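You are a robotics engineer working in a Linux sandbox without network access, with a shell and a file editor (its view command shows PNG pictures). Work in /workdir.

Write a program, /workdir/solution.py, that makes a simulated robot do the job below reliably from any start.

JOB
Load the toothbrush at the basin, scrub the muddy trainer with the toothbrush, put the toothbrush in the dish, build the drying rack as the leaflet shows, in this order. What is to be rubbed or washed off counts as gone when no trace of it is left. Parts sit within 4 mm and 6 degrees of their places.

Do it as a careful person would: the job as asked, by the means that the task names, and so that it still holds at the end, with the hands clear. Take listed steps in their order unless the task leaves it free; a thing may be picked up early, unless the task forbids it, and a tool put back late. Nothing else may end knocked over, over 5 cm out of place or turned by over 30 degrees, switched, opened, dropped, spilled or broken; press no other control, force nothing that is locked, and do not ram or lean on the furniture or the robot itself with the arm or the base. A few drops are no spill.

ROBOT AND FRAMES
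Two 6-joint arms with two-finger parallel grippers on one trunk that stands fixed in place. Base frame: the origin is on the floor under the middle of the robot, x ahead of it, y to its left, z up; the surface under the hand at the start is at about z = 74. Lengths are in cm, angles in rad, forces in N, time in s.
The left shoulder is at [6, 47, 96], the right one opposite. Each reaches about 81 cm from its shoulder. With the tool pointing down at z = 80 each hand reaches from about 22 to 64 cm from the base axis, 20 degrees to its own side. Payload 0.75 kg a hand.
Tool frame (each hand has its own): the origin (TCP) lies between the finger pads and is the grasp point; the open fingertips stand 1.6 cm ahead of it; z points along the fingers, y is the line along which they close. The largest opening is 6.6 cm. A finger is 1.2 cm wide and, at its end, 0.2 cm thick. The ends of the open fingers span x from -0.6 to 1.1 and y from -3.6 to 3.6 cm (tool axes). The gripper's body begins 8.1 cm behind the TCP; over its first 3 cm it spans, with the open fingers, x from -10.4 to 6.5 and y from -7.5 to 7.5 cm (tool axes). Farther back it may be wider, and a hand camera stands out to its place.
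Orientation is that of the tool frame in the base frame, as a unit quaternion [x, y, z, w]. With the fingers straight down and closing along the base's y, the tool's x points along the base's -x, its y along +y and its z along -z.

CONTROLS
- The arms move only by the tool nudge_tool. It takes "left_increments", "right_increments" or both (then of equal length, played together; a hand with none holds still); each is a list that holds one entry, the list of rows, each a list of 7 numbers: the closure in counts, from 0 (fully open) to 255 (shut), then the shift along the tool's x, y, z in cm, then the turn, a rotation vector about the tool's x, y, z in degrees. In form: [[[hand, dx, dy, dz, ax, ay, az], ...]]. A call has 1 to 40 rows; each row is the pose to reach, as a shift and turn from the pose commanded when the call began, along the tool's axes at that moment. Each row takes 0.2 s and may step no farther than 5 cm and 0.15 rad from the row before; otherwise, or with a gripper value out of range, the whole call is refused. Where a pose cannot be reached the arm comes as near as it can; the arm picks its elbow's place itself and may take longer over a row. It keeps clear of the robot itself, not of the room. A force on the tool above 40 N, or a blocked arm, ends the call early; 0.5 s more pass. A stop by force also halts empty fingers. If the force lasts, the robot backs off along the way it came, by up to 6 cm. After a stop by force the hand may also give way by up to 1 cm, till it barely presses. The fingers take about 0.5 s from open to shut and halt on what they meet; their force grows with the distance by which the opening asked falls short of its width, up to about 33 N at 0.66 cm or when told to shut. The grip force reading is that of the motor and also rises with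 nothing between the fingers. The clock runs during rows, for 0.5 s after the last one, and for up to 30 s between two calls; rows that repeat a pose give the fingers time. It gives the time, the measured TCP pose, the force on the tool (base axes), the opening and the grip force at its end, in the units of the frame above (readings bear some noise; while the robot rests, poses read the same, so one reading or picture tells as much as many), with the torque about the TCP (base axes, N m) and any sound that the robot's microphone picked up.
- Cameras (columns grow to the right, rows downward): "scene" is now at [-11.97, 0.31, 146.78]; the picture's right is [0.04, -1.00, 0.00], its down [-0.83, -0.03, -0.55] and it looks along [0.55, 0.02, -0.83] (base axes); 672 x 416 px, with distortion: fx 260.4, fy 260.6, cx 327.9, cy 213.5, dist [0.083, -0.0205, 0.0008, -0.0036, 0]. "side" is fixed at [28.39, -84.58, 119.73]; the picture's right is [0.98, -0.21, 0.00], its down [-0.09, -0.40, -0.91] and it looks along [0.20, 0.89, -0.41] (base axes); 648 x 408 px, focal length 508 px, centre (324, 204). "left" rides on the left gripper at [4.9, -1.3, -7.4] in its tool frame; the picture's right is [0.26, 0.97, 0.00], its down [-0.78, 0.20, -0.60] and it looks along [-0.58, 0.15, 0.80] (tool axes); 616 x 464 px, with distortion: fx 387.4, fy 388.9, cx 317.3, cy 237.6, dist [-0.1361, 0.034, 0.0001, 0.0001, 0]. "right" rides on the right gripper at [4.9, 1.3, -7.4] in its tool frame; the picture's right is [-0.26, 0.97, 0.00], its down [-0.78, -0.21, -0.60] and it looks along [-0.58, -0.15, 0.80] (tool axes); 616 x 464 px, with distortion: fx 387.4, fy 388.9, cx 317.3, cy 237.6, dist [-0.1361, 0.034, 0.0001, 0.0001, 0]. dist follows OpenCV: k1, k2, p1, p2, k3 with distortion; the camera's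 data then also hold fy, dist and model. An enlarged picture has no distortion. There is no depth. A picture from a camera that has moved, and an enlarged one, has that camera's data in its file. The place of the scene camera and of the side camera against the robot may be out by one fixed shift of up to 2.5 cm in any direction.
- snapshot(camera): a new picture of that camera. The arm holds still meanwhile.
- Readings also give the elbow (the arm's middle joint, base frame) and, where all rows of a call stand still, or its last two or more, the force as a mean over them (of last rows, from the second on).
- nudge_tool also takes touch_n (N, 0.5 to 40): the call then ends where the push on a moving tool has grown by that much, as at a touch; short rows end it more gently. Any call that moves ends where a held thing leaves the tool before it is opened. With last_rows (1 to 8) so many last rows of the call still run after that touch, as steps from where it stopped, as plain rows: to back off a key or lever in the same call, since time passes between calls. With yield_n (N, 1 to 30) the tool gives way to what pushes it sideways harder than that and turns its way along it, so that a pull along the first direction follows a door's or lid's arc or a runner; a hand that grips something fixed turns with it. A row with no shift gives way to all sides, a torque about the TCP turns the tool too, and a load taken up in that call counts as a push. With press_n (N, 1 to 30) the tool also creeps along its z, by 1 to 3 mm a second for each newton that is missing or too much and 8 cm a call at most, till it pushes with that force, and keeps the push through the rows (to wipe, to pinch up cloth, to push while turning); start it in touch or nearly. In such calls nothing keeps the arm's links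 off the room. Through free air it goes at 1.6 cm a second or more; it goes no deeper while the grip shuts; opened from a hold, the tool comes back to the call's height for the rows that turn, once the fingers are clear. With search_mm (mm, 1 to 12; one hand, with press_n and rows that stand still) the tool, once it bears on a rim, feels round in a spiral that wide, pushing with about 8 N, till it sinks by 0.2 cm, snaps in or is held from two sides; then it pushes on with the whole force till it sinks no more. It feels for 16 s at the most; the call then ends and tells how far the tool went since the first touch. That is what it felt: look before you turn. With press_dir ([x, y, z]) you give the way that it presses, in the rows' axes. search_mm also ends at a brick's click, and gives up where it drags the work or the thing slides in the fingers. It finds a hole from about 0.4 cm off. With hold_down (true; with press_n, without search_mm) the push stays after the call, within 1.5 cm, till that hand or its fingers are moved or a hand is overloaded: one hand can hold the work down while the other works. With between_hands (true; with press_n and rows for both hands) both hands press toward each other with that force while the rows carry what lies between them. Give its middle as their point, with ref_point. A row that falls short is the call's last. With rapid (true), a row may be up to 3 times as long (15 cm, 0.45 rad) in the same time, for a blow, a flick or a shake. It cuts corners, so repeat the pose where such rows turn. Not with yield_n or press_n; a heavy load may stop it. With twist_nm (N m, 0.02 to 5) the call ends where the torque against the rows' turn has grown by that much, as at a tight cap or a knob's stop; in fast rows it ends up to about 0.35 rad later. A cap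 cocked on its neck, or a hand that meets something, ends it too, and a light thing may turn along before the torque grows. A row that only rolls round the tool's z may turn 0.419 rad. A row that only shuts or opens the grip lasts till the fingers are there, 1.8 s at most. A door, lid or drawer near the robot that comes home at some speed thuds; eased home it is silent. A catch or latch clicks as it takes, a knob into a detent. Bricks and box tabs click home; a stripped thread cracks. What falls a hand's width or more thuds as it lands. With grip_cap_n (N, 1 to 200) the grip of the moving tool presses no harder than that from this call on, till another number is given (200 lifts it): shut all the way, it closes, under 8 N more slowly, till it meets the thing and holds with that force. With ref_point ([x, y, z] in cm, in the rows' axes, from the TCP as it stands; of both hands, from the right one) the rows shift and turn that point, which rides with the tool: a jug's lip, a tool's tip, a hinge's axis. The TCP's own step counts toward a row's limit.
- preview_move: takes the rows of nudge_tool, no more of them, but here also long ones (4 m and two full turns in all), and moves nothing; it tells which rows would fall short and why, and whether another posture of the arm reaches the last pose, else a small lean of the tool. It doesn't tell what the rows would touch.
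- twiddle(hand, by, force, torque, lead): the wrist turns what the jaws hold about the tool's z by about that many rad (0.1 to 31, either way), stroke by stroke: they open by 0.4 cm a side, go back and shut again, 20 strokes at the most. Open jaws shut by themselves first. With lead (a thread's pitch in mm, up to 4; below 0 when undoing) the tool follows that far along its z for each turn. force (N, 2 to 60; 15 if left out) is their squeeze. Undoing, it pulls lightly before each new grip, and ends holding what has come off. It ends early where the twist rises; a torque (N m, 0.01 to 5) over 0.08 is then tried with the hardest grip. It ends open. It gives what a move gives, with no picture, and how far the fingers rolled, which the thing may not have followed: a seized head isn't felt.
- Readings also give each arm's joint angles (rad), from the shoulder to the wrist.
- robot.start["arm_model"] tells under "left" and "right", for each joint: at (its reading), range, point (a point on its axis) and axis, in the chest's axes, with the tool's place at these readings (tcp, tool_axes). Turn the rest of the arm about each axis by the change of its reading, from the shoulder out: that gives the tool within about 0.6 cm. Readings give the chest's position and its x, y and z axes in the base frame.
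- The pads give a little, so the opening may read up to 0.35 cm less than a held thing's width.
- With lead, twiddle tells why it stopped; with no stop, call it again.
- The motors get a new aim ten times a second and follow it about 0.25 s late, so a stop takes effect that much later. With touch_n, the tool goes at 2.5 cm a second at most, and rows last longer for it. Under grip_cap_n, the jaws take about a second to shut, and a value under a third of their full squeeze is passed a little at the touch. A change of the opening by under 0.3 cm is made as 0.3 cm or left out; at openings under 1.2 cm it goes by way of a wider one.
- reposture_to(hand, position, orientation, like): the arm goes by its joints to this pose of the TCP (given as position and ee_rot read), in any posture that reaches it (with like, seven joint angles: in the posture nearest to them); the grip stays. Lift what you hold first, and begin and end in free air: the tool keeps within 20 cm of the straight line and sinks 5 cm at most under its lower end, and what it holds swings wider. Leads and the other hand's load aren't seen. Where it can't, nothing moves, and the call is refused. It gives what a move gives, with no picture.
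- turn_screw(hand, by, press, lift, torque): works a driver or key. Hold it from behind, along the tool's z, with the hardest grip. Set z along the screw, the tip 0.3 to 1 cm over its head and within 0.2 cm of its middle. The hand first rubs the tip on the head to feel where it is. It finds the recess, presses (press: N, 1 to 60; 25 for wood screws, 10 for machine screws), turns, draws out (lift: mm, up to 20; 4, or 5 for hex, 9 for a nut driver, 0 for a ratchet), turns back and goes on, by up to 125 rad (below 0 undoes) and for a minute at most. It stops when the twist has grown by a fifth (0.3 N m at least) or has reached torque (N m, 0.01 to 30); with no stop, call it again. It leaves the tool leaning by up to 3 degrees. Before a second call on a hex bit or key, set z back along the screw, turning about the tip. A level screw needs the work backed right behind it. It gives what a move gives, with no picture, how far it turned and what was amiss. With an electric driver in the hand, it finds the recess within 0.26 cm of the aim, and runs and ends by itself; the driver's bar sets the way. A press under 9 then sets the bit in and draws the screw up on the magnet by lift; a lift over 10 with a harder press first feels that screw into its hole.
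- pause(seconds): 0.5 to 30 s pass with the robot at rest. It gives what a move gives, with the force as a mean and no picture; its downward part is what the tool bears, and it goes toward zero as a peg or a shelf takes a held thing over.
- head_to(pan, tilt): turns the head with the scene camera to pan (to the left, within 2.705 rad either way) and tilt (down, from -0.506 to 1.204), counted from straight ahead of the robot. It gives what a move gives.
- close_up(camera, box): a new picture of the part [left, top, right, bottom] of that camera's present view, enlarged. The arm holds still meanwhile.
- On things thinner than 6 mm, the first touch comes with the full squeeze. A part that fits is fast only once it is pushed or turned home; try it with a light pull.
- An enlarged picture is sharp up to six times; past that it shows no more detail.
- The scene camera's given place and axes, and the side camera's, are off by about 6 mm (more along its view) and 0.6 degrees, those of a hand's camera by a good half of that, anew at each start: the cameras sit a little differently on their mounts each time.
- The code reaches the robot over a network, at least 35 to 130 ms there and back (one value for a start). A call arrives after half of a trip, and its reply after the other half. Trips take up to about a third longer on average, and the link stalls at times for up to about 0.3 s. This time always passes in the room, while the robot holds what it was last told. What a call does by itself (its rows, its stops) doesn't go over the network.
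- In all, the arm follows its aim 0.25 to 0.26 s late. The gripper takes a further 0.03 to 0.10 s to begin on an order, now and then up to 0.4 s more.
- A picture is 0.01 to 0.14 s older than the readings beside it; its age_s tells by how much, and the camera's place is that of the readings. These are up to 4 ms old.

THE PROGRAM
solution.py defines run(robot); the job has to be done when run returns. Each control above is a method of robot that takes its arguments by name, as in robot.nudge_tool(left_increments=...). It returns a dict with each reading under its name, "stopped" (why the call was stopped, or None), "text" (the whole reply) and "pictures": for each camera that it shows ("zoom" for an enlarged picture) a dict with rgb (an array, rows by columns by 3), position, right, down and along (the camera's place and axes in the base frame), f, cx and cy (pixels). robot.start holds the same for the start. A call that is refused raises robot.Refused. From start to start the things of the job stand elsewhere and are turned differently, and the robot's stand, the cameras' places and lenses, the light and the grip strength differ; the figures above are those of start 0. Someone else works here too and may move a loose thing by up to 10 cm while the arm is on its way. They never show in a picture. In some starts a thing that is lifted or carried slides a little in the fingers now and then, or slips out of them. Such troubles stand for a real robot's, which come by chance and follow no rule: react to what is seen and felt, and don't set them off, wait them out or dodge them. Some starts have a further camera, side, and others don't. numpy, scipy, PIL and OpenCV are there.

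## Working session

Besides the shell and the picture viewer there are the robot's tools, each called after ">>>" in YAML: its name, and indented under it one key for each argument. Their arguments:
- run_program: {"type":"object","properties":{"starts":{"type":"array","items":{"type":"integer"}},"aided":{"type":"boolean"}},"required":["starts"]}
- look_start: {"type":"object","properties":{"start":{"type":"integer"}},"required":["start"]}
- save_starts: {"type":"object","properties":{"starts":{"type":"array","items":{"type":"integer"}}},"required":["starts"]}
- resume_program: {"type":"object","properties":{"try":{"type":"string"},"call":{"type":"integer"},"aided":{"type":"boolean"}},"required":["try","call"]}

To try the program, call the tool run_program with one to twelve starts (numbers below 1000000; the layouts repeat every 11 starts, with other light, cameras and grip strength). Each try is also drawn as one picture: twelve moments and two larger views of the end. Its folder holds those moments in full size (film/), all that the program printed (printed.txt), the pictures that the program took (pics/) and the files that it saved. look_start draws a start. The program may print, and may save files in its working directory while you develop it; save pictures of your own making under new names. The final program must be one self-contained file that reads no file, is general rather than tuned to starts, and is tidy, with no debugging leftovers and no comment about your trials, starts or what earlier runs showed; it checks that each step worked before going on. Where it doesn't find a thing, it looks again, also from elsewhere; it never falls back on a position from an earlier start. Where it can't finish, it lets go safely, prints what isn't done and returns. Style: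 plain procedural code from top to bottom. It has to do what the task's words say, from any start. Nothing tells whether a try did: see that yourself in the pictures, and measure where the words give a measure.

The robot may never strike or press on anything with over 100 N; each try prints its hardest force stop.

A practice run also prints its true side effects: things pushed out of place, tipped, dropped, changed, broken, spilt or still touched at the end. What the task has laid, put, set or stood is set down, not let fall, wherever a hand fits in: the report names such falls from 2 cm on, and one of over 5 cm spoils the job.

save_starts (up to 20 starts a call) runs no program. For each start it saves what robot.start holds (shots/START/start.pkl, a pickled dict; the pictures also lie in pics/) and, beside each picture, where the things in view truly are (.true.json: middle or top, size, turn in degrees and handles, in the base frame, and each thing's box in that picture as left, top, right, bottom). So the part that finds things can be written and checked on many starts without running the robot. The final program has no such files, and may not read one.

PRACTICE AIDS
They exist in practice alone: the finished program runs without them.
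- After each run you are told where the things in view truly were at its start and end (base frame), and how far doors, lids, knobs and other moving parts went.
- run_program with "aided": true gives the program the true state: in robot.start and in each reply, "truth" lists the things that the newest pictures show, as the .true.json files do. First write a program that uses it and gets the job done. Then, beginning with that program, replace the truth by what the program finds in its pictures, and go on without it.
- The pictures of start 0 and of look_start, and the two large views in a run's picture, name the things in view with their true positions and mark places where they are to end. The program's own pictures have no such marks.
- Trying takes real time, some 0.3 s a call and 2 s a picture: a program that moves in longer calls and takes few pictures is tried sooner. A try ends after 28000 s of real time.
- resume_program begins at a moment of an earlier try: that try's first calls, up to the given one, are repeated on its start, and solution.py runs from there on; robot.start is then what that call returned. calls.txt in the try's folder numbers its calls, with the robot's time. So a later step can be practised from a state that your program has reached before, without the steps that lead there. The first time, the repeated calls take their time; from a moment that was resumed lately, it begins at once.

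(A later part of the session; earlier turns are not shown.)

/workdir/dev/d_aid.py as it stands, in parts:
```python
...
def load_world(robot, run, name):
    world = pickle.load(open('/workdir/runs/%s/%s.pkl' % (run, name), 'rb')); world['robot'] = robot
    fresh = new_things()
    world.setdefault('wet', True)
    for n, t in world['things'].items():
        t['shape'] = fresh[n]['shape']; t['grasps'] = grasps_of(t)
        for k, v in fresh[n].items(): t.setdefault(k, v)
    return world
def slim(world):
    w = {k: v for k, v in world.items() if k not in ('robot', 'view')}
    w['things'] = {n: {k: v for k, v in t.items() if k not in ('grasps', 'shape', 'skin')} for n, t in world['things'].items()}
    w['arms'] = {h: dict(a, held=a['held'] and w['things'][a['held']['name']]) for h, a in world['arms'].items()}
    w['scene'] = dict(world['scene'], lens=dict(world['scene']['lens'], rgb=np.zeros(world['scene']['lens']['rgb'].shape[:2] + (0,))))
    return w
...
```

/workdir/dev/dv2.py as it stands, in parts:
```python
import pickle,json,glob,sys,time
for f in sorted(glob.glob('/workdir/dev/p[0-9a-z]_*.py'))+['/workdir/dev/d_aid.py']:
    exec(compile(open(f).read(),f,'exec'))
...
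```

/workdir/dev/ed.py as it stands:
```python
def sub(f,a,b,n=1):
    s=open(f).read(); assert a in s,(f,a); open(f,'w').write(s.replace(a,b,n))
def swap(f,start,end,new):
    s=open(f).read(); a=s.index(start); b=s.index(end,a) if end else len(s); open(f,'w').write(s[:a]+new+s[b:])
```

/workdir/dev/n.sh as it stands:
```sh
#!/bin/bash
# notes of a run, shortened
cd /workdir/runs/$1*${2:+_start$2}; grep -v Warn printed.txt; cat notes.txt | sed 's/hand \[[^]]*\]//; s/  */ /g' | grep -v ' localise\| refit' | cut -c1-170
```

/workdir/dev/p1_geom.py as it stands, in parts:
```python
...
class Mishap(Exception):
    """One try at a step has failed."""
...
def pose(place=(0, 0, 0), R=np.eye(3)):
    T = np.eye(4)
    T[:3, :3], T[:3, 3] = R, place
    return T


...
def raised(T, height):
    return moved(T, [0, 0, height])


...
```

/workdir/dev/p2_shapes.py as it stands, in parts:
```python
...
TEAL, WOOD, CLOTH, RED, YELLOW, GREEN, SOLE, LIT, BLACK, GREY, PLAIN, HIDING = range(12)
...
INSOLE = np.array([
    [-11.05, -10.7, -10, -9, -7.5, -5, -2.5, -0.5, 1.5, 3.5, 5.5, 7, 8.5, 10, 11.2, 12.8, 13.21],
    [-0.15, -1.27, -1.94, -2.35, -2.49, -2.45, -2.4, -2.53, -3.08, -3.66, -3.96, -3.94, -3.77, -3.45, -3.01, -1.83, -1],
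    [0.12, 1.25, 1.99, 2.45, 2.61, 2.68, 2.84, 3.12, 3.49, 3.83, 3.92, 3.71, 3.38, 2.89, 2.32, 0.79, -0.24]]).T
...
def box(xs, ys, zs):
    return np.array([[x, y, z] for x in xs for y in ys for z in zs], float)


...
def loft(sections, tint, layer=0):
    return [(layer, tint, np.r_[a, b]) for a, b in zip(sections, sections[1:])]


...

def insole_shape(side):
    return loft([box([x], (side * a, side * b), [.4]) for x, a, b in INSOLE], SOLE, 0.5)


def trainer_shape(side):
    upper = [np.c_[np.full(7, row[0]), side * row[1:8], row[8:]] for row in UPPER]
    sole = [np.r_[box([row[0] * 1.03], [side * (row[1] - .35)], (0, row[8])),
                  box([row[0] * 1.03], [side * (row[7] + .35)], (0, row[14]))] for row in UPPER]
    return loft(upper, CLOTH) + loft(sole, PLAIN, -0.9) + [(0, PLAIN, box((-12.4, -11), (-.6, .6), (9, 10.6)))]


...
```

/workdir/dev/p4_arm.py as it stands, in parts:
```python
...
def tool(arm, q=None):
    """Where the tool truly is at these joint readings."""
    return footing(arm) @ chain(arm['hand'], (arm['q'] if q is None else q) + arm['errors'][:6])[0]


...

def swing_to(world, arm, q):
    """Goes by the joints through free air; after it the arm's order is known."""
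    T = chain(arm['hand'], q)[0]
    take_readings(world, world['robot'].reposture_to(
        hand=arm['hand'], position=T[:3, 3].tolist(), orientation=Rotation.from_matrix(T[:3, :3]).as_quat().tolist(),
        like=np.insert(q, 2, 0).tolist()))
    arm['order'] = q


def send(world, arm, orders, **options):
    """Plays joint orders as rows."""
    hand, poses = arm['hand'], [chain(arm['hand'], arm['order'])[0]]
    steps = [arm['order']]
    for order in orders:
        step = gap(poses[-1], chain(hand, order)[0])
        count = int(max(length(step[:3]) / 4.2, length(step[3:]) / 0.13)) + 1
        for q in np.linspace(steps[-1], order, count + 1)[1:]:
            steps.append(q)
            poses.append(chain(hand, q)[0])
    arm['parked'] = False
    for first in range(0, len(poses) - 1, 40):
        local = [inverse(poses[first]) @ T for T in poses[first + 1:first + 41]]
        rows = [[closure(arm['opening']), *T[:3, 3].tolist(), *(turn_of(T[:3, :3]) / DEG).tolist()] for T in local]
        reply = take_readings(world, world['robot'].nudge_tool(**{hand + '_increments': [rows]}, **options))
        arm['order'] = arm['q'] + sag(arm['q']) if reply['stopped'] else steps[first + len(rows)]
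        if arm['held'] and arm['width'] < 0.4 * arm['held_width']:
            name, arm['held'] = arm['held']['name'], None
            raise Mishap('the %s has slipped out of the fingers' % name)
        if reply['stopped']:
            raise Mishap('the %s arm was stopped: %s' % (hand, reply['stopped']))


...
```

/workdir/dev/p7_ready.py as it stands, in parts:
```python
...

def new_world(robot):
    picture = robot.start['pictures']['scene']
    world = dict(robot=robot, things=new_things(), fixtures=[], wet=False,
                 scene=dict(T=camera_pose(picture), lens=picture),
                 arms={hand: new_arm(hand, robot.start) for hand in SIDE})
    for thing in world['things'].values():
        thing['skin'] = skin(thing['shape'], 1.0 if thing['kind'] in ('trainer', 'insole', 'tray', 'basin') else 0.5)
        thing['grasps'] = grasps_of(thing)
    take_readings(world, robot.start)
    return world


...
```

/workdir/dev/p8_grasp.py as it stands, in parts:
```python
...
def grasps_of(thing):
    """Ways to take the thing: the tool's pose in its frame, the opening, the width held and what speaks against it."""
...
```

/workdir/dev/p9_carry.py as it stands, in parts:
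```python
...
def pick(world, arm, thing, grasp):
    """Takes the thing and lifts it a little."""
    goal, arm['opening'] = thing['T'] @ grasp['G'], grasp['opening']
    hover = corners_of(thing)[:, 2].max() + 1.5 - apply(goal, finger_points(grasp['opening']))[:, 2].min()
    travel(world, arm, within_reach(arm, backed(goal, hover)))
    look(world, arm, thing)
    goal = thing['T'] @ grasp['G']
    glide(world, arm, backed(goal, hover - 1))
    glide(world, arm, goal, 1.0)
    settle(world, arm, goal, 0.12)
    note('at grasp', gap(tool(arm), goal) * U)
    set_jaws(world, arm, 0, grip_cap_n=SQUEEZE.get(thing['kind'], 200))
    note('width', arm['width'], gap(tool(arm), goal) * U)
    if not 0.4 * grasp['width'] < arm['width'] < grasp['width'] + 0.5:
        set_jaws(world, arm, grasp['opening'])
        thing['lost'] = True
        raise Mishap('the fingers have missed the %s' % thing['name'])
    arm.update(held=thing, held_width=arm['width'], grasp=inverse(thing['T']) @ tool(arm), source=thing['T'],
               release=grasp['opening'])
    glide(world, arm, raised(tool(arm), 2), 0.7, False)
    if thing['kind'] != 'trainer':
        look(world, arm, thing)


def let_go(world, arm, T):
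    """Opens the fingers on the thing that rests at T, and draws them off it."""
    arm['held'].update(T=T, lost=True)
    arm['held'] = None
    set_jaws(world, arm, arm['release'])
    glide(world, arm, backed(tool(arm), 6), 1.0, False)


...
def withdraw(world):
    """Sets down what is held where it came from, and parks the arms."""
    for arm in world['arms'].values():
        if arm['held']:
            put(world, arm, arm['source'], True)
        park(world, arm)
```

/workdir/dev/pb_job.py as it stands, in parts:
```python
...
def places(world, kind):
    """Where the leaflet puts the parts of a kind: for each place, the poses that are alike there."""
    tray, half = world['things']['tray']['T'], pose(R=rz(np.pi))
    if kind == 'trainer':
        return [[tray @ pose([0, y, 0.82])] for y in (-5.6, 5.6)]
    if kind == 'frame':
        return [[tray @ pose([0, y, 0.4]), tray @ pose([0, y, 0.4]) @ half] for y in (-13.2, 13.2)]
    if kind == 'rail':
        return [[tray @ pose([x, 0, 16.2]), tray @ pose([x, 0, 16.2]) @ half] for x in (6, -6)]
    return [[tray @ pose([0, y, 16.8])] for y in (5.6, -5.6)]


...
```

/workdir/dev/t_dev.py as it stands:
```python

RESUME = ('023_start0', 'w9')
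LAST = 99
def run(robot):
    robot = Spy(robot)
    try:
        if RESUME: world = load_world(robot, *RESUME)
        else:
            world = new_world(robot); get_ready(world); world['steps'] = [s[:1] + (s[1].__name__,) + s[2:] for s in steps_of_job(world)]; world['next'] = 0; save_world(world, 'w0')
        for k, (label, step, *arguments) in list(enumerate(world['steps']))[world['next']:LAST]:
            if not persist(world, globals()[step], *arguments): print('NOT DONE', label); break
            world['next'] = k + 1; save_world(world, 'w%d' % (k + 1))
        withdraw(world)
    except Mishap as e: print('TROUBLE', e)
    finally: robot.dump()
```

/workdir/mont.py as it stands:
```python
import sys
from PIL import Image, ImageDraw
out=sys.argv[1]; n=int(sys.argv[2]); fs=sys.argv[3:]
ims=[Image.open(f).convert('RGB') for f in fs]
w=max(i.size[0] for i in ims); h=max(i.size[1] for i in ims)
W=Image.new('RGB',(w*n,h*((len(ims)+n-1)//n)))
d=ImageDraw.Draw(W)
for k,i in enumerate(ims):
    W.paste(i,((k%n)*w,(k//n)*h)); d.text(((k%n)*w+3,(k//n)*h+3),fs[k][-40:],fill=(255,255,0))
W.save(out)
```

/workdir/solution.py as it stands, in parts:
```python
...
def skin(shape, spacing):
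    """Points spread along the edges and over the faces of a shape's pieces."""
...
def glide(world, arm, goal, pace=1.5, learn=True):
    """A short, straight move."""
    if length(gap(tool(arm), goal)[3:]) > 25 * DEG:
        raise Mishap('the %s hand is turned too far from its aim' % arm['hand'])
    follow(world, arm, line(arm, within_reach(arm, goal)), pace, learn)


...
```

View /workdir/dev/leaf_rect.png

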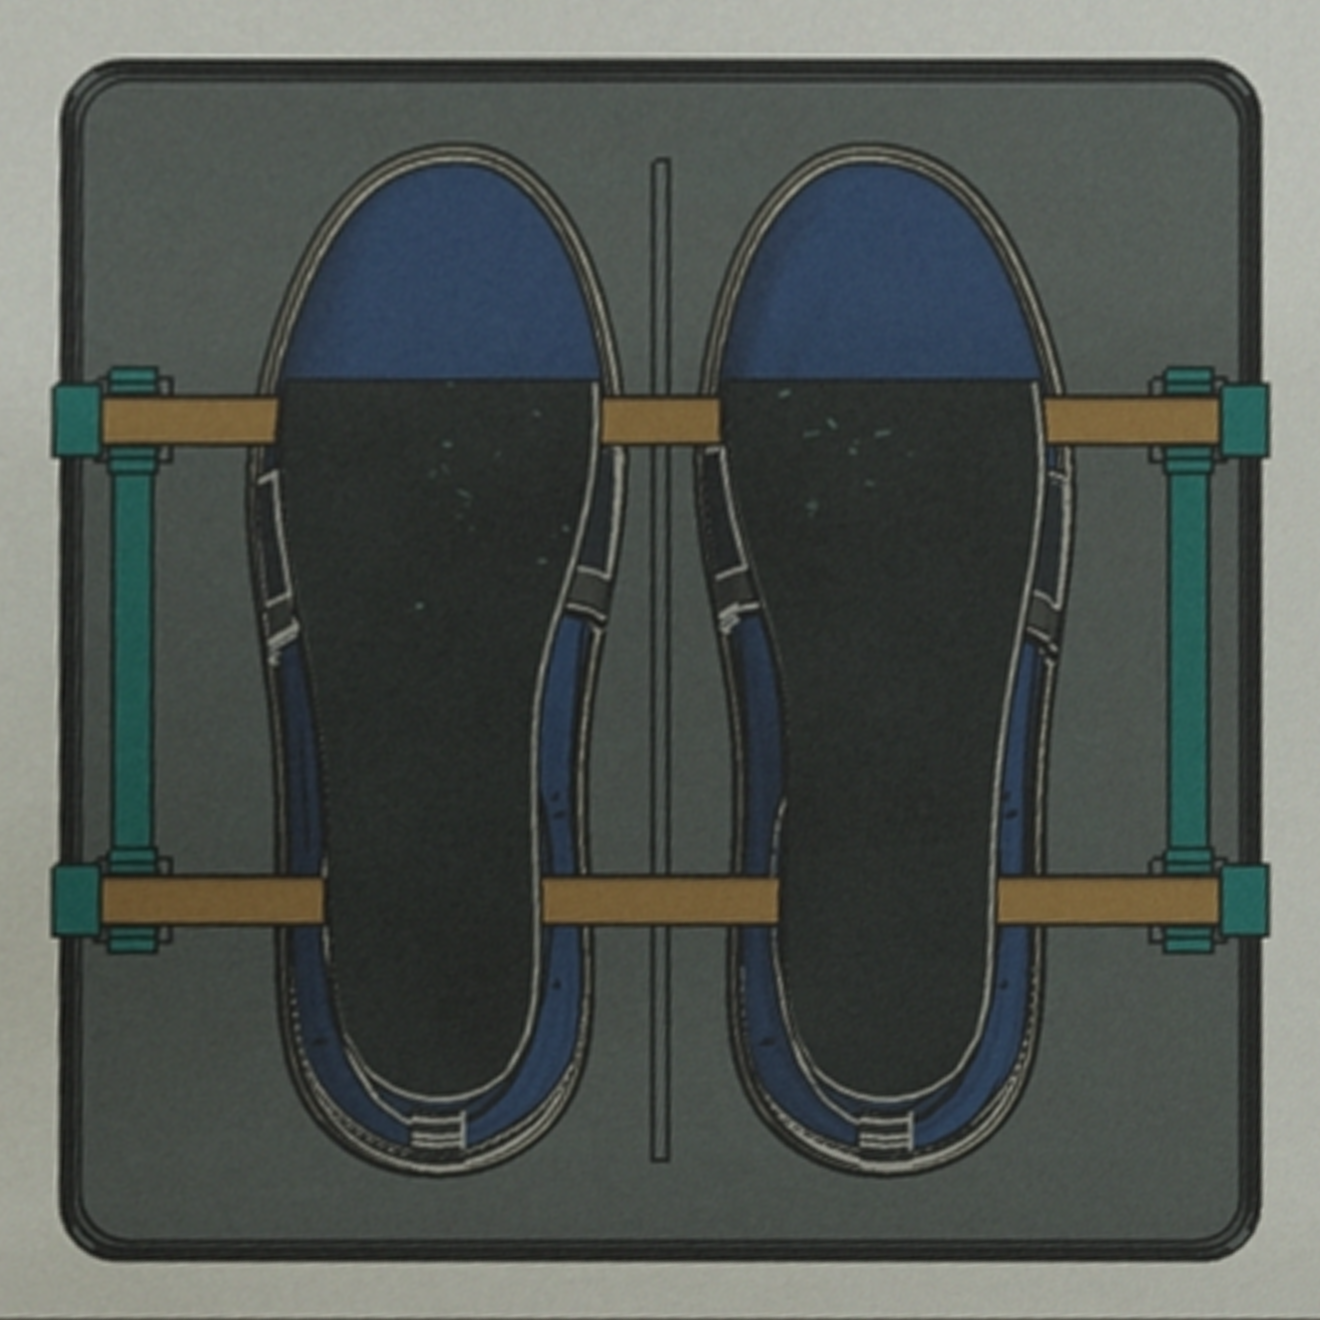

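```bash
cd /workdir/dev; python3 - <<'E'
from ed import *
swap('p2_shapes.py',"def insole_shape(side):","def trainer_shape",'''def insole_shape(side, hanging=False):
    """Held by its heel part, an insole bends down at the ball; how far isn't known well."""
    sections = [box([x], (side * a, side * b), [.4 - hanging * 0.25 * max(x - 1.5, 0)]) for x, a, b in INSOLE]
    return loft(sections[:9], SOLE, 0.5) + loft(sections[8:], HIDING if hanging else SOLE, 0.5)


''')
sub('p4_arm.py',"""            name, arm['held'] = arm['held']['name'], None
            raise Mishap('the %s has slipped out of the fingers' % name)""","""            raise Mishap('the %s has slipped out of the fingers' % release(arm)['name'])""")
sub('p4_arm.py',"""def swing_to(""","""def release(arm):
    \"\"\"Notes that the thing has left the hand, and has to be looked for.\"\"\"
    thing, arm['held'] = arm['held'], None
    thing.update(thing['resting'], lost=True)
    return thing


def swing_to(""")
sub('p9_carry.py',"""    arm['held'].update(T=T, lost=True)
    arm['held'] = None
""","""    release(arm)['T'] = T
""")
sub('p9_carry.py',"""    glide(world, arm, raised(tool(arm), 2), 0.7, False)
""","""    thing.update(thing['hanging'])
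    glide(world, arm, raised(tool(arm), 3 if thing['kind'] == 'insole' else 2), 0.7, False)
""")
sub('p7_ready.py',"""        thing['skin'] = skin(thing['shape'], 1.0 if thing['kind'] in ('trainer', 'insole', 'tray', 'basin') else 0.5)
        thing['grasps'] = grasps_of(thing)
""","""        prepare(thing)
""")
sub('p7_ready.py',"""def new_world(robot):""","""def prepare(thing):
    \"\"\"Gives the thing its forms at rest and in the hand, and its grasps.\"\"\"
    spacing = 1.0 if thing['kind'] in ('trainer', 'insole', 'tray', 'basin') else 0.5
    hanging = insole_shape(thing['side'], True) if thing['kind'] == 'insole' else thing['shape']
    for form, shape in (('hanging', hanging), ('resting', thing['shape'])):
        thing[form] = dict(shape=shape, skin=skin(shape, spacing))
    thing.update(thing['resting'])
    thing['grasps'] = grasps_of(thing)


def new_world(robot):""")
sub('pb_job.py',"pose([0, y, 0.82])","pose([0.12, y, 0.86])")
sub('d_aid.py',"t['shape'] = fresh[n]['shape']; t['grasps'] = grasps_of(t)","t['shape'] = fresh[n]['shape']; prepare(t)")
sub('d_aid.py',"('grasps', 'shape', 'skin')","('grasps', 'shape', 'skin', 'hanging', 'resting')")
sub('t_dev.py',"('023_start0', 'w9')","None")
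sub('t_dev.py',"        withdraw(world)\n","        withdraw(world); robot.snapshot(camera='scene')\n")
E
./build.sh d_aid.py t_dev.py; ls ../runs/024_start0 | grep -v look_; ls ../runs/024_start0/pics | wc -l; du -sh ../runs/024_start0/* | sort -h | tail -4
```

```text
1806 ../solution.py
calls.txt
film
film.png
log.pkl
notes.txt
pics
printed.txt
solution.py
w10.pkl
w11.pkl
154
5.2M	../runs/024_start0/w10.pkl
5.2M	../runs/024_start0/w11.pkl
27M	../runs/024_start0/pics
63M	../runs/024_start0/log.pkl
```

>>> run_program:
  starts: [1,2,3,4]
  aided: true

```text
start 1: the program ran to its end; ended at 519 s after 349 calls; force stops 0; side effects: none; picture: runs/025_start1/film.png
truly, at the start (base frame, cm): toothbrush middle [58.1, 48.2, 76.0], turned -14.0 degrees; basin middle [71.8, 30.3, 77.0], turned -158.0 degrees; muddy trainer middle [45.7, 23.5, 79.3], turned 5.0 degrees; dish top [34.8, 50.7, 74.4], turned -90.0 degrees; rack tray middle [40.0, -0.5, 75.4], turned -89.0 degrees; side frame middle [64.9, 6.9, 74.6], turned 89.0 degrees; cross rail middle [38.8, -19.5, 74.9], turned -1.0 degrees; side frame middle [66.2, -18.7, 74.6], turned 87.0 degrees; cross rail middle [41.2, -25.3, 74.9], turned 1.0 degrees; washed trainer middle [40.0, 35.5, 79.3], turned 0.0 degrees; left washed insole middle [44.9, -35.8, 75.8], turned 3.0 degrees; right washed insole middle [45.5, -47.6, 75.8], turned 3.0 degrees; dish middle [34.8, 50.7, 74.8], turned -90.0 degrees; insole ball middle [53.9, -35.5, 75.8], turned to -0.0 degrees (shut -50.0, open 65.0); brush rest middle [56.2, 48.6, 75.1], turned -104.0 degrees; insole toe middle [59.2, -35.5, 75.8], turned to 0.0 degrees (shut -50.0, open 65.0)
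truly, at the end (base frame, cm): toothbrush middle [34.7, 50.8, 74.9], turned -180.0 degrees; basin middle [71.8, 30.3, 77.0], turned -158.0 degrees; muddy trainer middle [39.7, -5.6, 80.2], turned 3.0 degrees; dish top [34.8, 50.7, 74.4], turned -90.0 degrees; rack tray middle [40.0, -0.1, 75.4], turned -90.0 degrees; side frame middle [64.9, 6.9, 74.6], turned 89.0 degrees; cross rail middle [38.8, -19.5, 74.9], turned -1.0 degrees; side frame middle [66.2, -18.7, 74.6], turned 87.0 degrees; cross rail middle [41.2, -25.3, 74.9], turned 1.0 degrees; washed trainer middle [40.0, 35.5, 79.3], turned 0.0 degrees; left washed insole middle [44.9, -35.8, 75.8], turned 3.0 degrees; right washed insole middle [45.5, -47.6, 75.8], turned 3.0 degrees; dish middle [34.8, 50.7, 74.8], turned -90.0 degrees
truly, parts that move: insole ball turns from -50 (shut) to 65 (open) degrees: -0 at the start, -0 to -0 on the way, -0 at the end; insole toe turns from -50 (shut) to 65 (open) degrees: 0 at the start, 0 to 0 on the way, 0 at the end; insole ball turns from -50 (shut) to 65 (open) degrees: -0 at the start, -0 to -0 on the way, -0 at the end; insole ball turns from -50 (shut) to 65 (open) degrees: -0 at the start, -0 to -0 on the way, -0 at the end
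NOT DONE placing the right trainer

start 2: the program ran to its end; ended at 664 s after 491 calls; force stops 0; side effects: none; picture: runs/025_start2/film.png
truly, at the start (base frame, cm): toothbrush middle [66.1, 49.8, 76.0], turned 18.0 degrees; basin middle [65.3, 29.2, 77.0], turned 82.0 degrees; muddy trainer middle [38.1, 26.1, 79.3], turned -1.0 degrees; dish top [36.4, 51.3, 74.4], turned -89.0 degrees; rack tray middle [42.3, 4.1, 75.4], turned -90.0 degrees; side frame middle [67.7, 9.7, 74.6], turned 97.0 degrees; cross rail middle [40.7, -14.8, 74.9], turned -3.0 degrees; side frame middle [66.3, -11.9, 74.6], turned 89.0 degrees; cross rail middle [40.3, -20.7, 74.9], turned 1.0 degrees; washed trainer middle [38.0, 39.0, 79.3], turned 4.0 degrees; left washed insole middle [37.9, -34.0, 75.8], turned 22.0 degrees; right washed insole middle [42.5, -44.9, 75.8], turned 22.0 degrees; dish middle [36.4, 51.3, 74.8], turned -89.0 degrees; insole ball middle [46.4, -30.7, 75.8], turned to -0.0 degrees (shut -50.0, open 65.0); insole toe middle [51.4, -29.0, 75.8], turned to 0.0 degrees (shut -50.0, open 65.0)
truly, at the end (base frame, cm): toothbrush middle [36.3, 51.3, 74.9], turned -179.0 degrees; basin middle [65.3, 29.2, 77.0], turned 82.0 degrees; muddy trainer middle [42.2, -1.4, 80.2], turned 3.0 degrees; dish top [36.4, 51.3, 74.4], turned -89.0 degrees; rack tray middle [42.3, 4.1, 75.4], turned -90.0 degrees; side frame middle [42.3, 17.3, 82.6], turned 90.0 degrees; cross rail middle [48.3, 4.1, 90.2], turned -90.0 degrees; side frame middle [42.4, -9.1, 82.6], turned -90.0 degrees; cross rail middle [36.3, 4.0, 90.2], turned 90.0 degrees; washed trainer middle [42.1, 9.6, 80.2], turned -2.0 degrees; left washed insole middle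 [37.6, 9.9, 91.0], turned 0.0 degrees; right washed insole middle [37.6, -1.7, 91.0], turned 0.0 degrees; dish middle [36.4, 51.3, 74.8], turned -89.0 degrees
truly, parts that move: insole ball turns from -50 (shut) to 65 (open) degrees: -0 at the start, -14.7 to 12.6 on the way, -13.2 at the end; insole toe turns from -50 (shut) to 65 (open) degrees: 0 at the start, -3.7 to 0.2 on the way, -3.2 at the end; insole toe turns from -50 (shut) to 65 (open) degrees: 0 at the start, 0 to 0 on the way, 0 at the end; insole toe turns from -50 (shut) to 65 (open) degrees: 0 at the start, 0 to 0 on the way, 0 at the end; insole ball turns from -50 (shut) to 65 (open) degrees: -0 at the start, -0 to -0 on the way, -0 at the end; insole ball turns from -50 (shut) to 65 (open) degrees: -0 at the start, -0 to -0 on the way, -0 at the end; insole ball turns from -50 (shut) to 65 (open) degrees: -0.1 at the start, -0.1 to -0.1 on the way, -0.1 at the end; insole ball turns from -50 (shut) to 65 (open) degrees: -14.8 at the start, -14.8 to -14.8 on the way, -14.8 at the end

start 3: the program ran to its end; ended at 632 s after 484 calls; force stops 0; side effects: none; picture: runs/025_start3/film.png
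truly, at the start (base frame, cm): toothbrush middle [59.8, 50.1, 76.0], turned 4.0 degrees; basin middle [75.0, 34.0, 77.0], turned -52.0 degrees; muddy trainer middle [47.5, 27.0, 79.3], turned 6.0 degrees; dish top [35.9, 53.8, 74.4], turned -79.0 degrees; rack tray middle [43.0, 4.3, 75.4], turned -90.0 degrees; side frame middle [67.1, 10.4, 74.6], turned 88.0 degrees; cross rail middle [38.2, -14.2, 74.9], turned 3.0 degrees; side frame middle [67.0, -9.3, 74.6], turned 90.0 degrees; cross rail middle [42.1, -20.6, 74.9], turned 2.0 degrees; washed trainer middle [40.4, 40.5, 79.3], turned -1.0 degrees; left washed insole middle [33.1, -32.1, 75.8], turned 14.0 degrees; right washed insole middle [35.9, -43.6, 75.8], turned 14.0 degrees; insole ball middle [41.9, -30.1, 75.8], turned to -0.0 degrees (shut -50.0, open 65.0); insole toe middle [47.1, -29.2, 75.8], turned to 0.0 degrees (shut -50.0, open 65.0); insole rest middle [40.8, -36.3, 74.8], turned -76.0 degrees; dish middle [35.9, 53.8, 74.8], turned -79.0 degrees
truly, at the end (base frame, cm): toothbrush middle [36.2, 53.8, 74.9], turned 11.0 degrees; basin middle [75.0, 34.0, 77.0], turned -52.0 degrees; muddy trainer middle [42.7, -1.1, 80.2], turned 2.0 degrees; dish top [35.9, 53.8, 74.4], turned -79.0 degrees; rack tray middle [42.8, 4.3, 75.4], turned -90.0 degrees; side frame middle [42.8, 17.5, 82.6], turned 90.0 degrees; cross rail middle [48.8, 4.2, 90.2], turned 90.0 degrees; side frame middle [42.9, -8.9, 82.6], turned -90.0 degrees; cross rail middle [36.8, 4.5, 90.2], turned 90.0 degrees; washed trainer middle [42.9, 9.9, 80.2], turned -2.0 degrees; left washed insole middle [38.0, 10.2, 91.0], turned 0.0 degrees; right washed insole middle [38.2, -1.5, 91.0], turned 0.0 degrees; dish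 middle [35.9, 53.8, 74.8], turned -79.0 degrees; insole rest middle [40.8, -36.3, 74.8], turned -76.0 degrees
truly, parts that move: insole ball turns from -50 (shut) to 65 (open) degrees: -0 at the start, -14.7 to 9.2 on the way, -14.6 at the end; insole toe turns from -50 (shut) to 65 (open) degrees: 0 at the start, -3.7 to 0.4 on the way, -3.2 at the end; insole ball turns from -50 (shut) to 65 (open) degrees: -0 at the start, -0.1 to -0 on the way, -0.1 at the end; insole ball turns from -50 (shut) to 65 (open) degrees: -0 at the start, -0 to -0 on the way, -0 at the end; insole toe turns from -50 (shut) to 65 (open) degrees: 0 at the start, 0 to 0 on the way, 0 at the end; insole toe turns from -50 (shut) to 65 (open) degrees: 0 at the start, 0 to 0 on the way, 0 at the end; insole ball turns from -50 (shut) to 65 (open) degrees: -14.7 at the start, -14.7 to -14.7 on the way, -14.7 at the end; insole ball turns from -50 (shut) to 65 (open) degrees: 0.4 at the start, 0.4 to 0.4 on the way, 0.4 at the end

start 4: the program ran to its end; ended at 9 s after 16 calls; force stops 0; side effects: none; picture: runs/025_start4/film.png
truly, at the start (base frame, cm): toothbrush middle [59.7, 52.5, 76.0], turned -1.0 degrees; basin middle [70.9, 37.2, 77.0], turned 155.0 degrees; muddy trainer middle [32.8, 31.4, 79.3], turned 11.0 degrees; dish top [30.3, 61.6, 74.4], turned -97.0 degrees; rack tray middle [35.5, 5.3, 75.4], turned -89.0 degrees; side frame middle [62.0, 15.4, 74.6], turned 102.0 degrees; cross rail middle [42.3, -45.4, 74.9], turned 172.0 degrees; side frame middle [63.5, -7.1, 74.6], turned 85.0 degrees; cross rail middle [36.3, -14.0, 74.9], turned 0.0 degrees; washed trainer middle [33.9, 45.5, 79.3], turned -1.0 degrees; left washed insole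 middle [31.4, -21.7, 75.8], turned -1.0 degrees; right washed insole middle [31.2, -33.5, 75.8], turned -1.0 degrees; brush rest middle [57.8, 52.6, 75.1], turned -91.0 degrees; dish middle [30.3, 61.6, 74.8], turned -97.0 degrees; insole ball middle [40.4, -22.0, 75.8], turned to -0.0 degrees (shut -50.0, open 65.0); insole toe middle [45.7, -22.4, 75.8], turned to 0.0 degrees (shut -50.0, open 65.0)
truly, at the end (base frame, cm): toothbrush middle [59.7, 52.5, 76.0], turned -1.0 degrees; basin middle [70.9, 37.2, 77.0], turned 155.0 degrees; muddy trainer middle [32.8, 31.4, 79.3], turned 11.0 degrees; dish top [30.3, 61.6, 74.4], turned -97.0 degrees; rack tray middle [35.5, 5.3, 75.4], turned -89.0 degrees; side frame middle [62.0, 15.4, 74.6], turned 102.0 degrees; cross rail middle [42.3, -45.4, 74.9], turned 172.0 degrees; side frame middle [63.5, -7.1, 74.6], turned 85.0 degrees; cross rail middle [36.3, -14.0, 74.9], turned 0.0 degrees; washed trainer middle [33.9, 45.5, 79.3], turned -1.0 degrees; left washed insole middle [31.4, -21.7, 75.8], turned -1.0 degrees; right washed insole middle [31.2, -33.5, 75.8], turned -1.0 degrees; dish middle [30.3, 61.6, 74.8], turned -97.0 degrees; insole ball middle [40.3, -33.5, 75.8], turned to -0.0 degrees (shut -50.0, open 65.0)
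truly, parts that move: insole ball turns from -50 (shut) to 65 (open) degrees: -0 at the start, -0 to -0 on the way, -0 at the end; insole toe turns from -50 (shut) to 65 (open) degrees: 0 at the start, 0 to 0 on the way, 0 at the end
TROUBLE not found: rail1
```

```bash
cd /workdir/dev; ./n.sh 025 1 | grep -v "measure \(tray\|left trainer\|frame\|rail\)" | sed -n '/saved w3/,$p' | cut -c1-150; ./n.sh 025 4; grep refit ../runs/025_start4/notes.txt; ls ../runs/025_start4/pics
```

```text
 309 saved w3 after call 162
 309 == right trainer off by 30.03 False
 309 move right trainer -0.00
 309 left [-5.2 -2.3 7.59] [ 0. -0.33 -0.95] [40.04 -4.86 74.86]
 314 look right trainer thing [ 0. -0.01 0. -0. 0. -0.04] 0.96 1661 #166 err [ 0.32 -0.04 -0. ] yaw 3.5/4.0 tilt 0.0/0
 318 at grasp [ 0.04 0.06 -0.01 0.19 -0.23 -0.12]
 319 width 0.35 [ 0.22 0.13 -0. 0.11 -0.27 0.14]
 333 look right trainer thing [0. 0. 0. 0. 0. 0.] 0.17 643 #174 err [ 0.38 -0.38 0.04] yaw 0.2/4.0 tilt 0.3/2
 347 down [ 0.12 0.17 0.09 0.57 -0.26 0.03]
 358 measure right trainer [-0.3 0.13 0. 0. -0. 3.19] 0.93 1151 #190 err [ 0.12 -0.08 -0.04] yaw 3.2/4.0 tilt 0.0/0
 358 == right trainer off by 0.33 False
 358 move right trainer -0.00
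 358 left [-5.2 -2.3 7.59] [ 0. -0.33 -0.95] [40.05 -4.86 74.86]
 364 look right trainer thing [-0.02 -0.03 0. 0. 0. -0.05] 0.93 1503 #193 err [ 0.1 -0.1 -0.04] yaw 3.2/4.0 tilt 0.0/0
 369 at grasp [ 0.01 0.03 -0.05 -0.42 -0.13 0.07]
 372 width 0.35 [-0.04 0.1 -0.07 -0.29 0.16 0.37]
 380 look right trainer thing [0. 0. 0. 0. 0. 0.] 0.13 647 #204 err [ 0.18 -0.2 0.15] yaw 0.3/3.0 tilt 0.8/1
 396 down [ 0.06 -0.01 0.12 0.04 0.04 0.11]
 407 measure right trainer [-0.19 0.38 0. 0. -0. 2.01] 0.92 1153 #219 err [ 0.14 0.05 -0.04] yaw 2.1/3.0 tilt 0.0/0
 407 == right trainer off by 0.31 False
 407 move right trainer -0.00
 407 left [-5.2 -2.3 7.59] [ 0. -0.33 -0.95] [40.03 -4.73 74.86]
 414 look right trainer thing [-0.01 -0.03 0. 0. 0. -0.06] 0.92 1543 #222 err [ 0.13 0.02 -0.04] yaw 2.0/3.0 tilt 0.0/0
 418 at grasp [ 0.01 -0.04 0.09 -0.05 -0.06 -0.11]
 420 width 0.35 [ 0.04 -0.02 -0.15 0.17 0.07 0.23]
 428 look right trainer thing [0. 0. 0. 0. 0. 0.] 0.08 631 #232 err [ 0.26 -0.53 0.14] yaw 0.2/3.0 tilt 0.2/1
 436 down [ 0.11 -0.11 0.35 0.21 0.07 0.03]
 448 measure right trainer [-0.22 0.4 0. -0. -0. 1.77] 0.89 1200 #243 err [ 0.09 -0.07 -0.04] yaw 1.7/2.0 tilt 0.0/0
 448 == right trainer off by 0.40 False
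 448 move right trainer -0.00
 448 left [-5.2 -2.3 7.59] [ 0. -0.33 -0.95] [40.03 -4.66 74.86]
 455 look right trainer thing [-0.02 -0.03 0. 0. 0. -0.06] 0.92 1578 #246 err [ 0.07 -0.1 -0.04] yaw 1.7/2.0 tilt 0.0/0
 462 at grasp [-0.05 0.35 -0.48 0.59 0.43 -0.01]
 463 width 0.35 [-0.05 0.4 -0.57 0.61 0.48 0.12]
 472 look right trainer thing [0. 0. 0. 0. 0. 0.] 0.28 670 #259 err [0.23 0.08 0.07] yaw -0.1/2.0 tilt 0.3/2
 488 down [-0.11 0.16 -0.22 0.5 0.31 0.07]
 499 measure right trainer [-0.07 -0.52 0. 0. -0. 1.84] 0.91 1150 #274 err [ 0.14 -0.02 -0.04] yaw 1.8/2.0 tilt 0.0/0
 499 == right trainer off by 0.52 False
 499 move right trainer -0.00
 499 right [-5.2 -2.3 7.59] [ 0. -0.33 -0.95] [40.03 -4.66 74.86]
 504 look right trainer thing [ 0. -0.01 0. 0. 0. -0.03] 0.86 1297 #277 err [ 0.14 -0.03 -0.04] yaw 1.7/2.0 tilt 0.0/0
 509 at grasp [ 0.03 -0.03 -0.05 0.06 -0.12 0.32]
 511 width 0.35 [-0.09 -0.1 -0.24 -0.33 -0.01 0.37]
 519 look right trainer thing [0. 0. 0. 0. 0. 0.] 0.19 514 #287 err [ 0.17 -0.44 0.15] yaw 0.1/2.0 tilt 0.7/2
 533 down [-0.02 0.05 -0.01 -0.16 0.15 0.16]
 544 measure right trainer [-0.06 0.36 0. -0. -0. 1.52] 0.91 1193 #302 err [ 0.13 -0. -0.04] yaw 1.4/2.0 tilt 0.0/0
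 544 == right trainer off by 0.31 False
 544 move right trainer -0.00
 544 left [-5.2 -2.3 7.59] [ 0. -0.33 -0.95] [40.05 -4.59 74.86]
 551 look right trainer thing [-0.01 -0.02 0. 0. 0. -0.07] 0.92 1557 #305 err [ 0.13 -0.02 -0.04] yaw 1.4/2.0 tilt 0.0/0
 555 at grasp [ 0.08 -0.08 0.02 -0.15 -0.2 -0.08]
 557 width 0.35 [ 0.09 0.08 -0.02 0.06 -0.19 0.05]
 564 look right trainer thing [0. 0. 0. 0. 0. 0.] 0.15 643 #314 err [ 0.24 -0.26 0.08] yaw -0.1/3.0 tilt 0.3/2
 575 down [-0.09 0.17 -0.02 0.51 0.18 0.16]
 585 measure right trainer [-0.16 0.14 0. 0. -0. 2.71] 0.91 1168 #326 err [ 0.05 0.09 -0.04] yaw 2.6/3.0 tilt 0.0/0
 585 == right trainer off by 0.27 False
 585 move right trainer -0.00
 585 left [-5.2 -2.3 7.59] [ 0. -0.33 -0.95] [40.06 -4.54 74.86]
 591 look right trainer thing [-0.02 -0.02 0. 0. 0. 0.01] 0.91 1541 #329 err [ 0.03 0.07 -0.04] yaw 2.6/3.0 tilt 0.0/0
 594 at grasp [-0.02 -0.01 0.03 0.02 0.03 0.25]
 596 width 0.35 [ 0.04 0.28 -0.04 0.62 0.29 0.3 ]
 605 look right trainer thing [0. 0. 0. 0. 0. 0.] 0.14 647 #336 err [ 0.22 -0.17 0.11] yaw 0.2/3.0 tilt 0.2/2
 621 down [ 0.12 -0.19 0.05 -0.29 -0.11 0.13]
TROUBLE not found: rail1
 20 survey [1. 0.82 0.99 0.96 0.99 0.98 1. 1. 0.23 1. 1. 1. ]
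  18 refit [0.86 0.88]
  18 refit [0.5  0.56]
  18 refit [1. 1.]
  18 refit [0.39 0.34]
  19 refit [1.]
  19 refit [0.55]
  19 refit [0.54]
  19 refit [0.26]
  19 refit [0.29]
  19 refit [0.31]
000_left.json
000_left.png
000_right.json
000_right.png
000_scene.json
000_scene.png
000_side.json
000_side.png
004_scene.json
004_scene.png
005_scene.json
005_scene.png
006_zoom.json
006_zoom.png
007_zoom.json
007_zoom.png
008_zoom.json
008_zoom.png
009_zoom.json
009_zoom.png
010_zoom.json
010_zoom.png
011_zoom.json
011_zoom.png
012_zoom.json
012_zoom.png
013_zoom.json
013_zoom.png
014_zoom.json
014_zoom.png
015_zoom.json
015_zoom.png
016_zoom.json
016_zoom.png
017_zoom.json
017_zoom.png
```

```bash
cd /workdir/dev; python3 ../mont.py ../m.png 1 ../runs/025_start1/look_174.jpg ../runs/025_start1/look_232.jpg ../runs/025_start1/look_166.jpg; python3 ../mont.py ../m2.png 2 ../runs/025_start4/pics/005_scene.png ../runs/025_start4/pics/014_zoom.png
```

```text
(no output)
```

View /workdir/m.png

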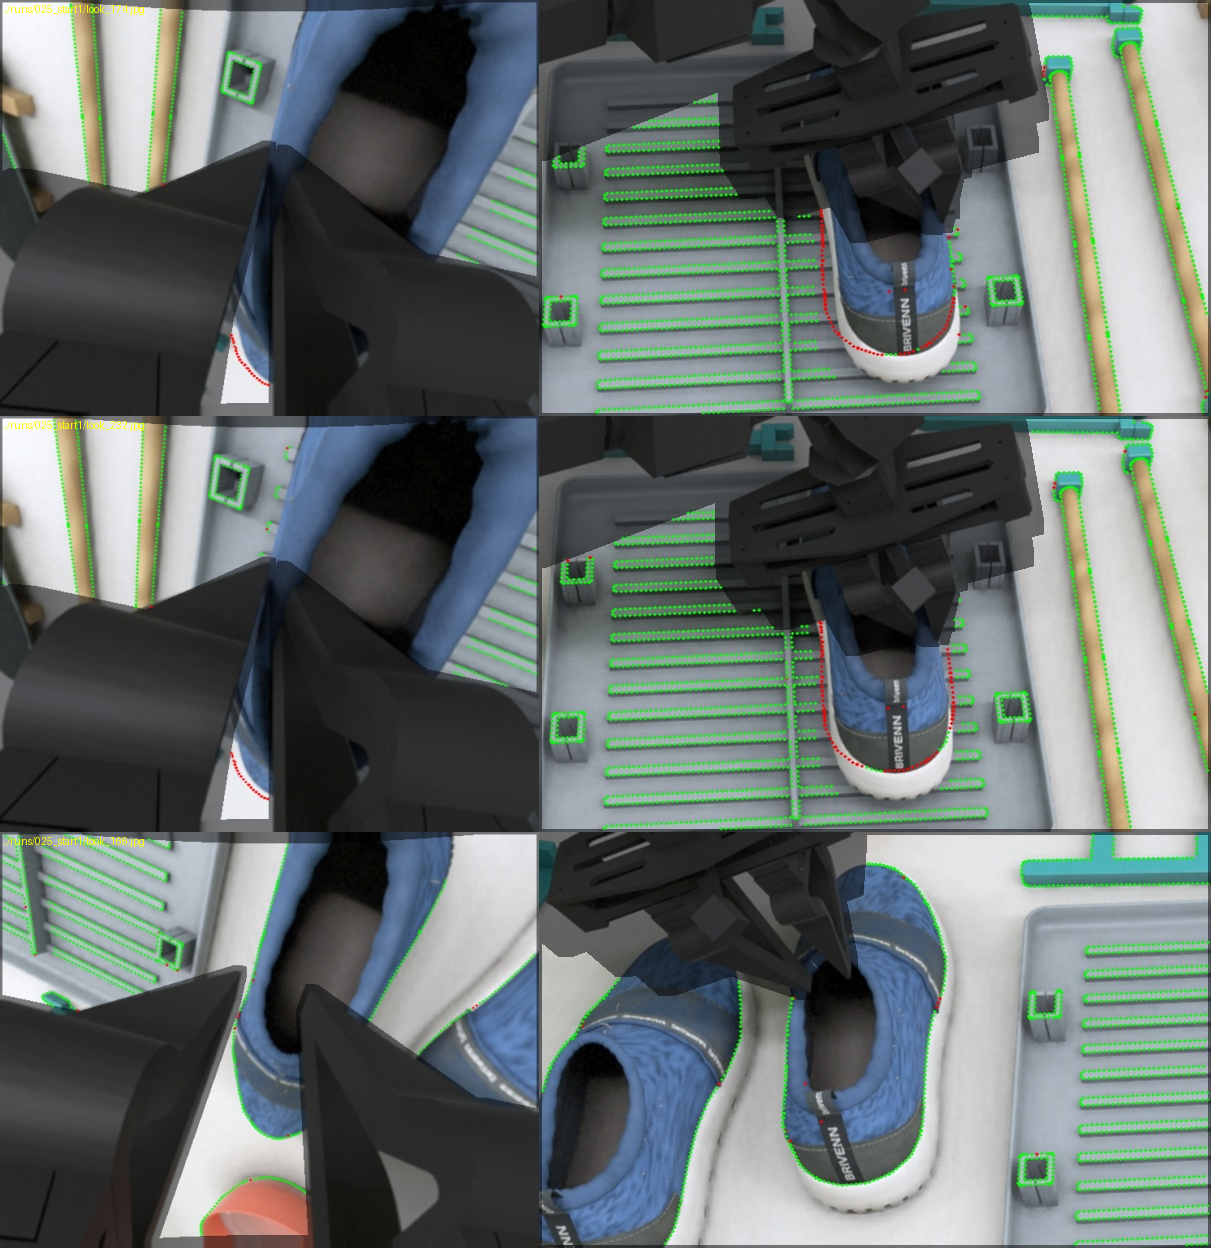

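View /workdir/m2.png

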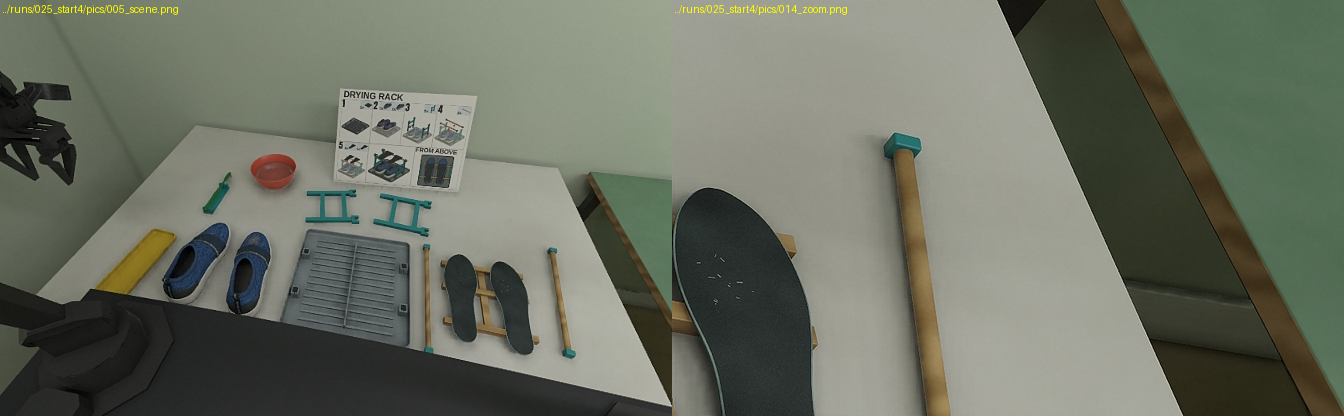

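```bash
cd /workdir/dev; cat replay.py; cat t_spot.py; for s in 2 3; do ./n.sh 025 $s | grep "trainer" | grep -v "measure left\|^.*move" | sed -n '/== right trainer/,/saved w5/p' | grep "look\|==" | head -24| cut -c1-150; done
```

```text
exec(open('/workdir/dev/dv2.py').read())
class Replay:
    class Refused(Exception): pass
    def __init__(s, run):
        s.log0 = pickle.load(open('/workdir/runs/%s/log.pkl' % run, 'rb')); s.start = s.log0[0][2]; s.k = 0; s.log=[0]
    def __getattr__(s, n):
        def g(**k):
            s.k += 1; s.log.append(0)
            name, kw, r = s.log0[s.k]
            assert name == n, (s.k, name, n)
            return r
        return g
def note(*a): print(' '.join(('%.2f' % x if isinstance(x, float) else str(x)) for x in a))
def truth_of(reply, name):
    key={'right trainer':'muddy trainer','left trainer':'washed trainer','left insole':'left washed insole','right insole':'right washed insole'}.get(name, 'side frame' if 'frame' in name else 'cross rail' if 'rail' in name else name)
    return [t for t in reply.get('truth',[]) if t['name']==key and 'centre' in t]
def centre_of(thing):
    c={'trainer':(0,0,5.3),'frame':(0,0,8.25),'insole':(-4.85,.3*thing['side'],.2),'brush':(0,0,0)}.get(thing['kind'],(0,0,0))
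    return apply(thing['T'],c)
def relook(run,n,log=None):
    world,hand,name,a,k,at=pickle.load(open('/workdir/runs/%s/look_%03d.pkl'%(run,n),'rb'))
    R=Replay.__new__(Replay); R.log0=log or pickle.load(open('/workdir/runs/%s/log.pkl'%run,'rb')); R.k=at; R.log=[0]*(at+1); R.offline_look=1
    world['robot']=R; fresh=new_things()
    for m,t in world['things'].items(): t['shape']=fresh[m]['shape']
    return world,world['arms'][hand],world['things'][name],a,k
def against_truth(world,thing):
    R=world['robot']; c=centre_of(thing)
    ts=truth_of(R.log0[R.k][2],thing['name'])+truth_of(R.log0[R.k-1][2],thing['name']); tr=truth_of(R.log0[R.k][2],'rack tray')+truth_of(R.start if 'start' in R.__dict__ else R.log0[0][2],'rack tray')
    if not ts: return 'no truth'
    g=np.r_[world['things']['tray']['T'][:2,3]-tr[0]['centre'][:2],0] if tr else 0
    t=min(ts,key=lambda t:length(c-t['centre']))
    return 'err %s yaw %.1f/%s tilt %.1f/%s'%(c-g-t['centre'],heading(thing['T'])/DEG,t.get('yaw'),np.arccos(thing['T'][2,2])/DEG,t.get('tilt'))
from colstat import *
ims=[]
for s in sorted(map(int,os.listdir('../shots'))):
    st,P=load_shot(s); p=st['pictures']['scene']; body=dict(T=camera_pose(p)); v=make_view(p,body,np.eye(4))
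    arms=[dict(T=read_pose(st,h),shape=[(3,HIDING,p*1.1) for _,_,p in hand_shape()+finger_shape(6.6,HIDING)]) for h in SIDE]
    v['valid']&=paint(v,arms)[0]<0
    t0=time.time(); pl=plan_view([v]); maps=likeness(pl); th=new_things(); o=[]
    for n,t in th.items():
        sc,T=spot(pl,maps,t); t['T']=T; strike_out(pl,maps,[t])
        c=[(length(apply(T,[0,0,8 if t['kind']=='frame' else 0])-apply(P[m],[0,0,8 if t['kind']=='frame' else 0])),m) for m in P if th[m]['kind']==t['kind']]
        d,m=min(c) if c else (-1,n); a=(heading(T)-heading(P[m]))/DEG if c else 0; per=dict(basin=1,tray=90,dish=180,rail=180).get(t['kind'],360)
        o.append('%s %.2f/%.1f/%d'%(n[:1]+n[-2:],sc,d,(a+per/2)%per-per/2))
    print(s,'%.1fs'%(time.time()-t0),' '.join(o)); ims.append(wire(pl,list(th.values())))
show(ims[5:],2)
 279 == right trainer off by 27.95 False
 283 look right trainer thing [-0. -0.01 0. -0. 0. -0.05] 0.98 1591 #153 err [0.11 0.08 0. ] yaw 0.5/1.0 tilt 0.0/0
 299 look right trainer thing [0. 0. 0. 0. 0. 0.] 0.22 517 #161 err [ 0.16 -0.25 0.19] yaw -0.0/3.0 tilt 0.6/1
 317 == right trainer off by 0.25 False
 318 == left trainer off by 29.63 False
 321 look left trainer thing [-0. 0. 0. 0. -0. -0.] 0.96 1230 #176 err [0.19 0.02 0. ] yaw 3.5/4.0 tilt 0.0/0
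 339 look left trainer thing [0. 0. 0. 0. 0. 0.] 0.17 511 #183 err [0.17 0.21 0.35] yaw -0.4/-3.0 tilt 0.2/3
 360 == left trainer off by 0.21 False
 294 == right trainer off by 28.63 False
 300 look right trainer thing [-0. -0. 0. -0. 0. -0.08] 0.98 1649 #160 err [ 0.14 -0.03 0. ] yaw 5.1/5.0 tilt 0.0/0
 315 look right trainer thing [0. 0. 0. 0. 0. 0.] 0.16 683 #167 err [ 0.32 -0.32 0.13] yaw -0.1/2.0 tilt 0.5/1
 335 == right trainer off by 0.20 False
 335 == left trainer off by 30.69 False
 339 look left trainer thing [-0.01 -0. -0. -0. -0. -0.08] 0.96 1175 #182 err [ 0.2 -0.03 0. ] yaw -1.2/-1.0 tilt 0.0/0
 357 look left trainer thing [0. 0. 0. 0. 0. 0.] 0.26 518 #190 err [0.03 0.22 0.16] yaw -0.3/-2.0 tilt 0.3/3
 380 == left trainer off by 0.19 False
```

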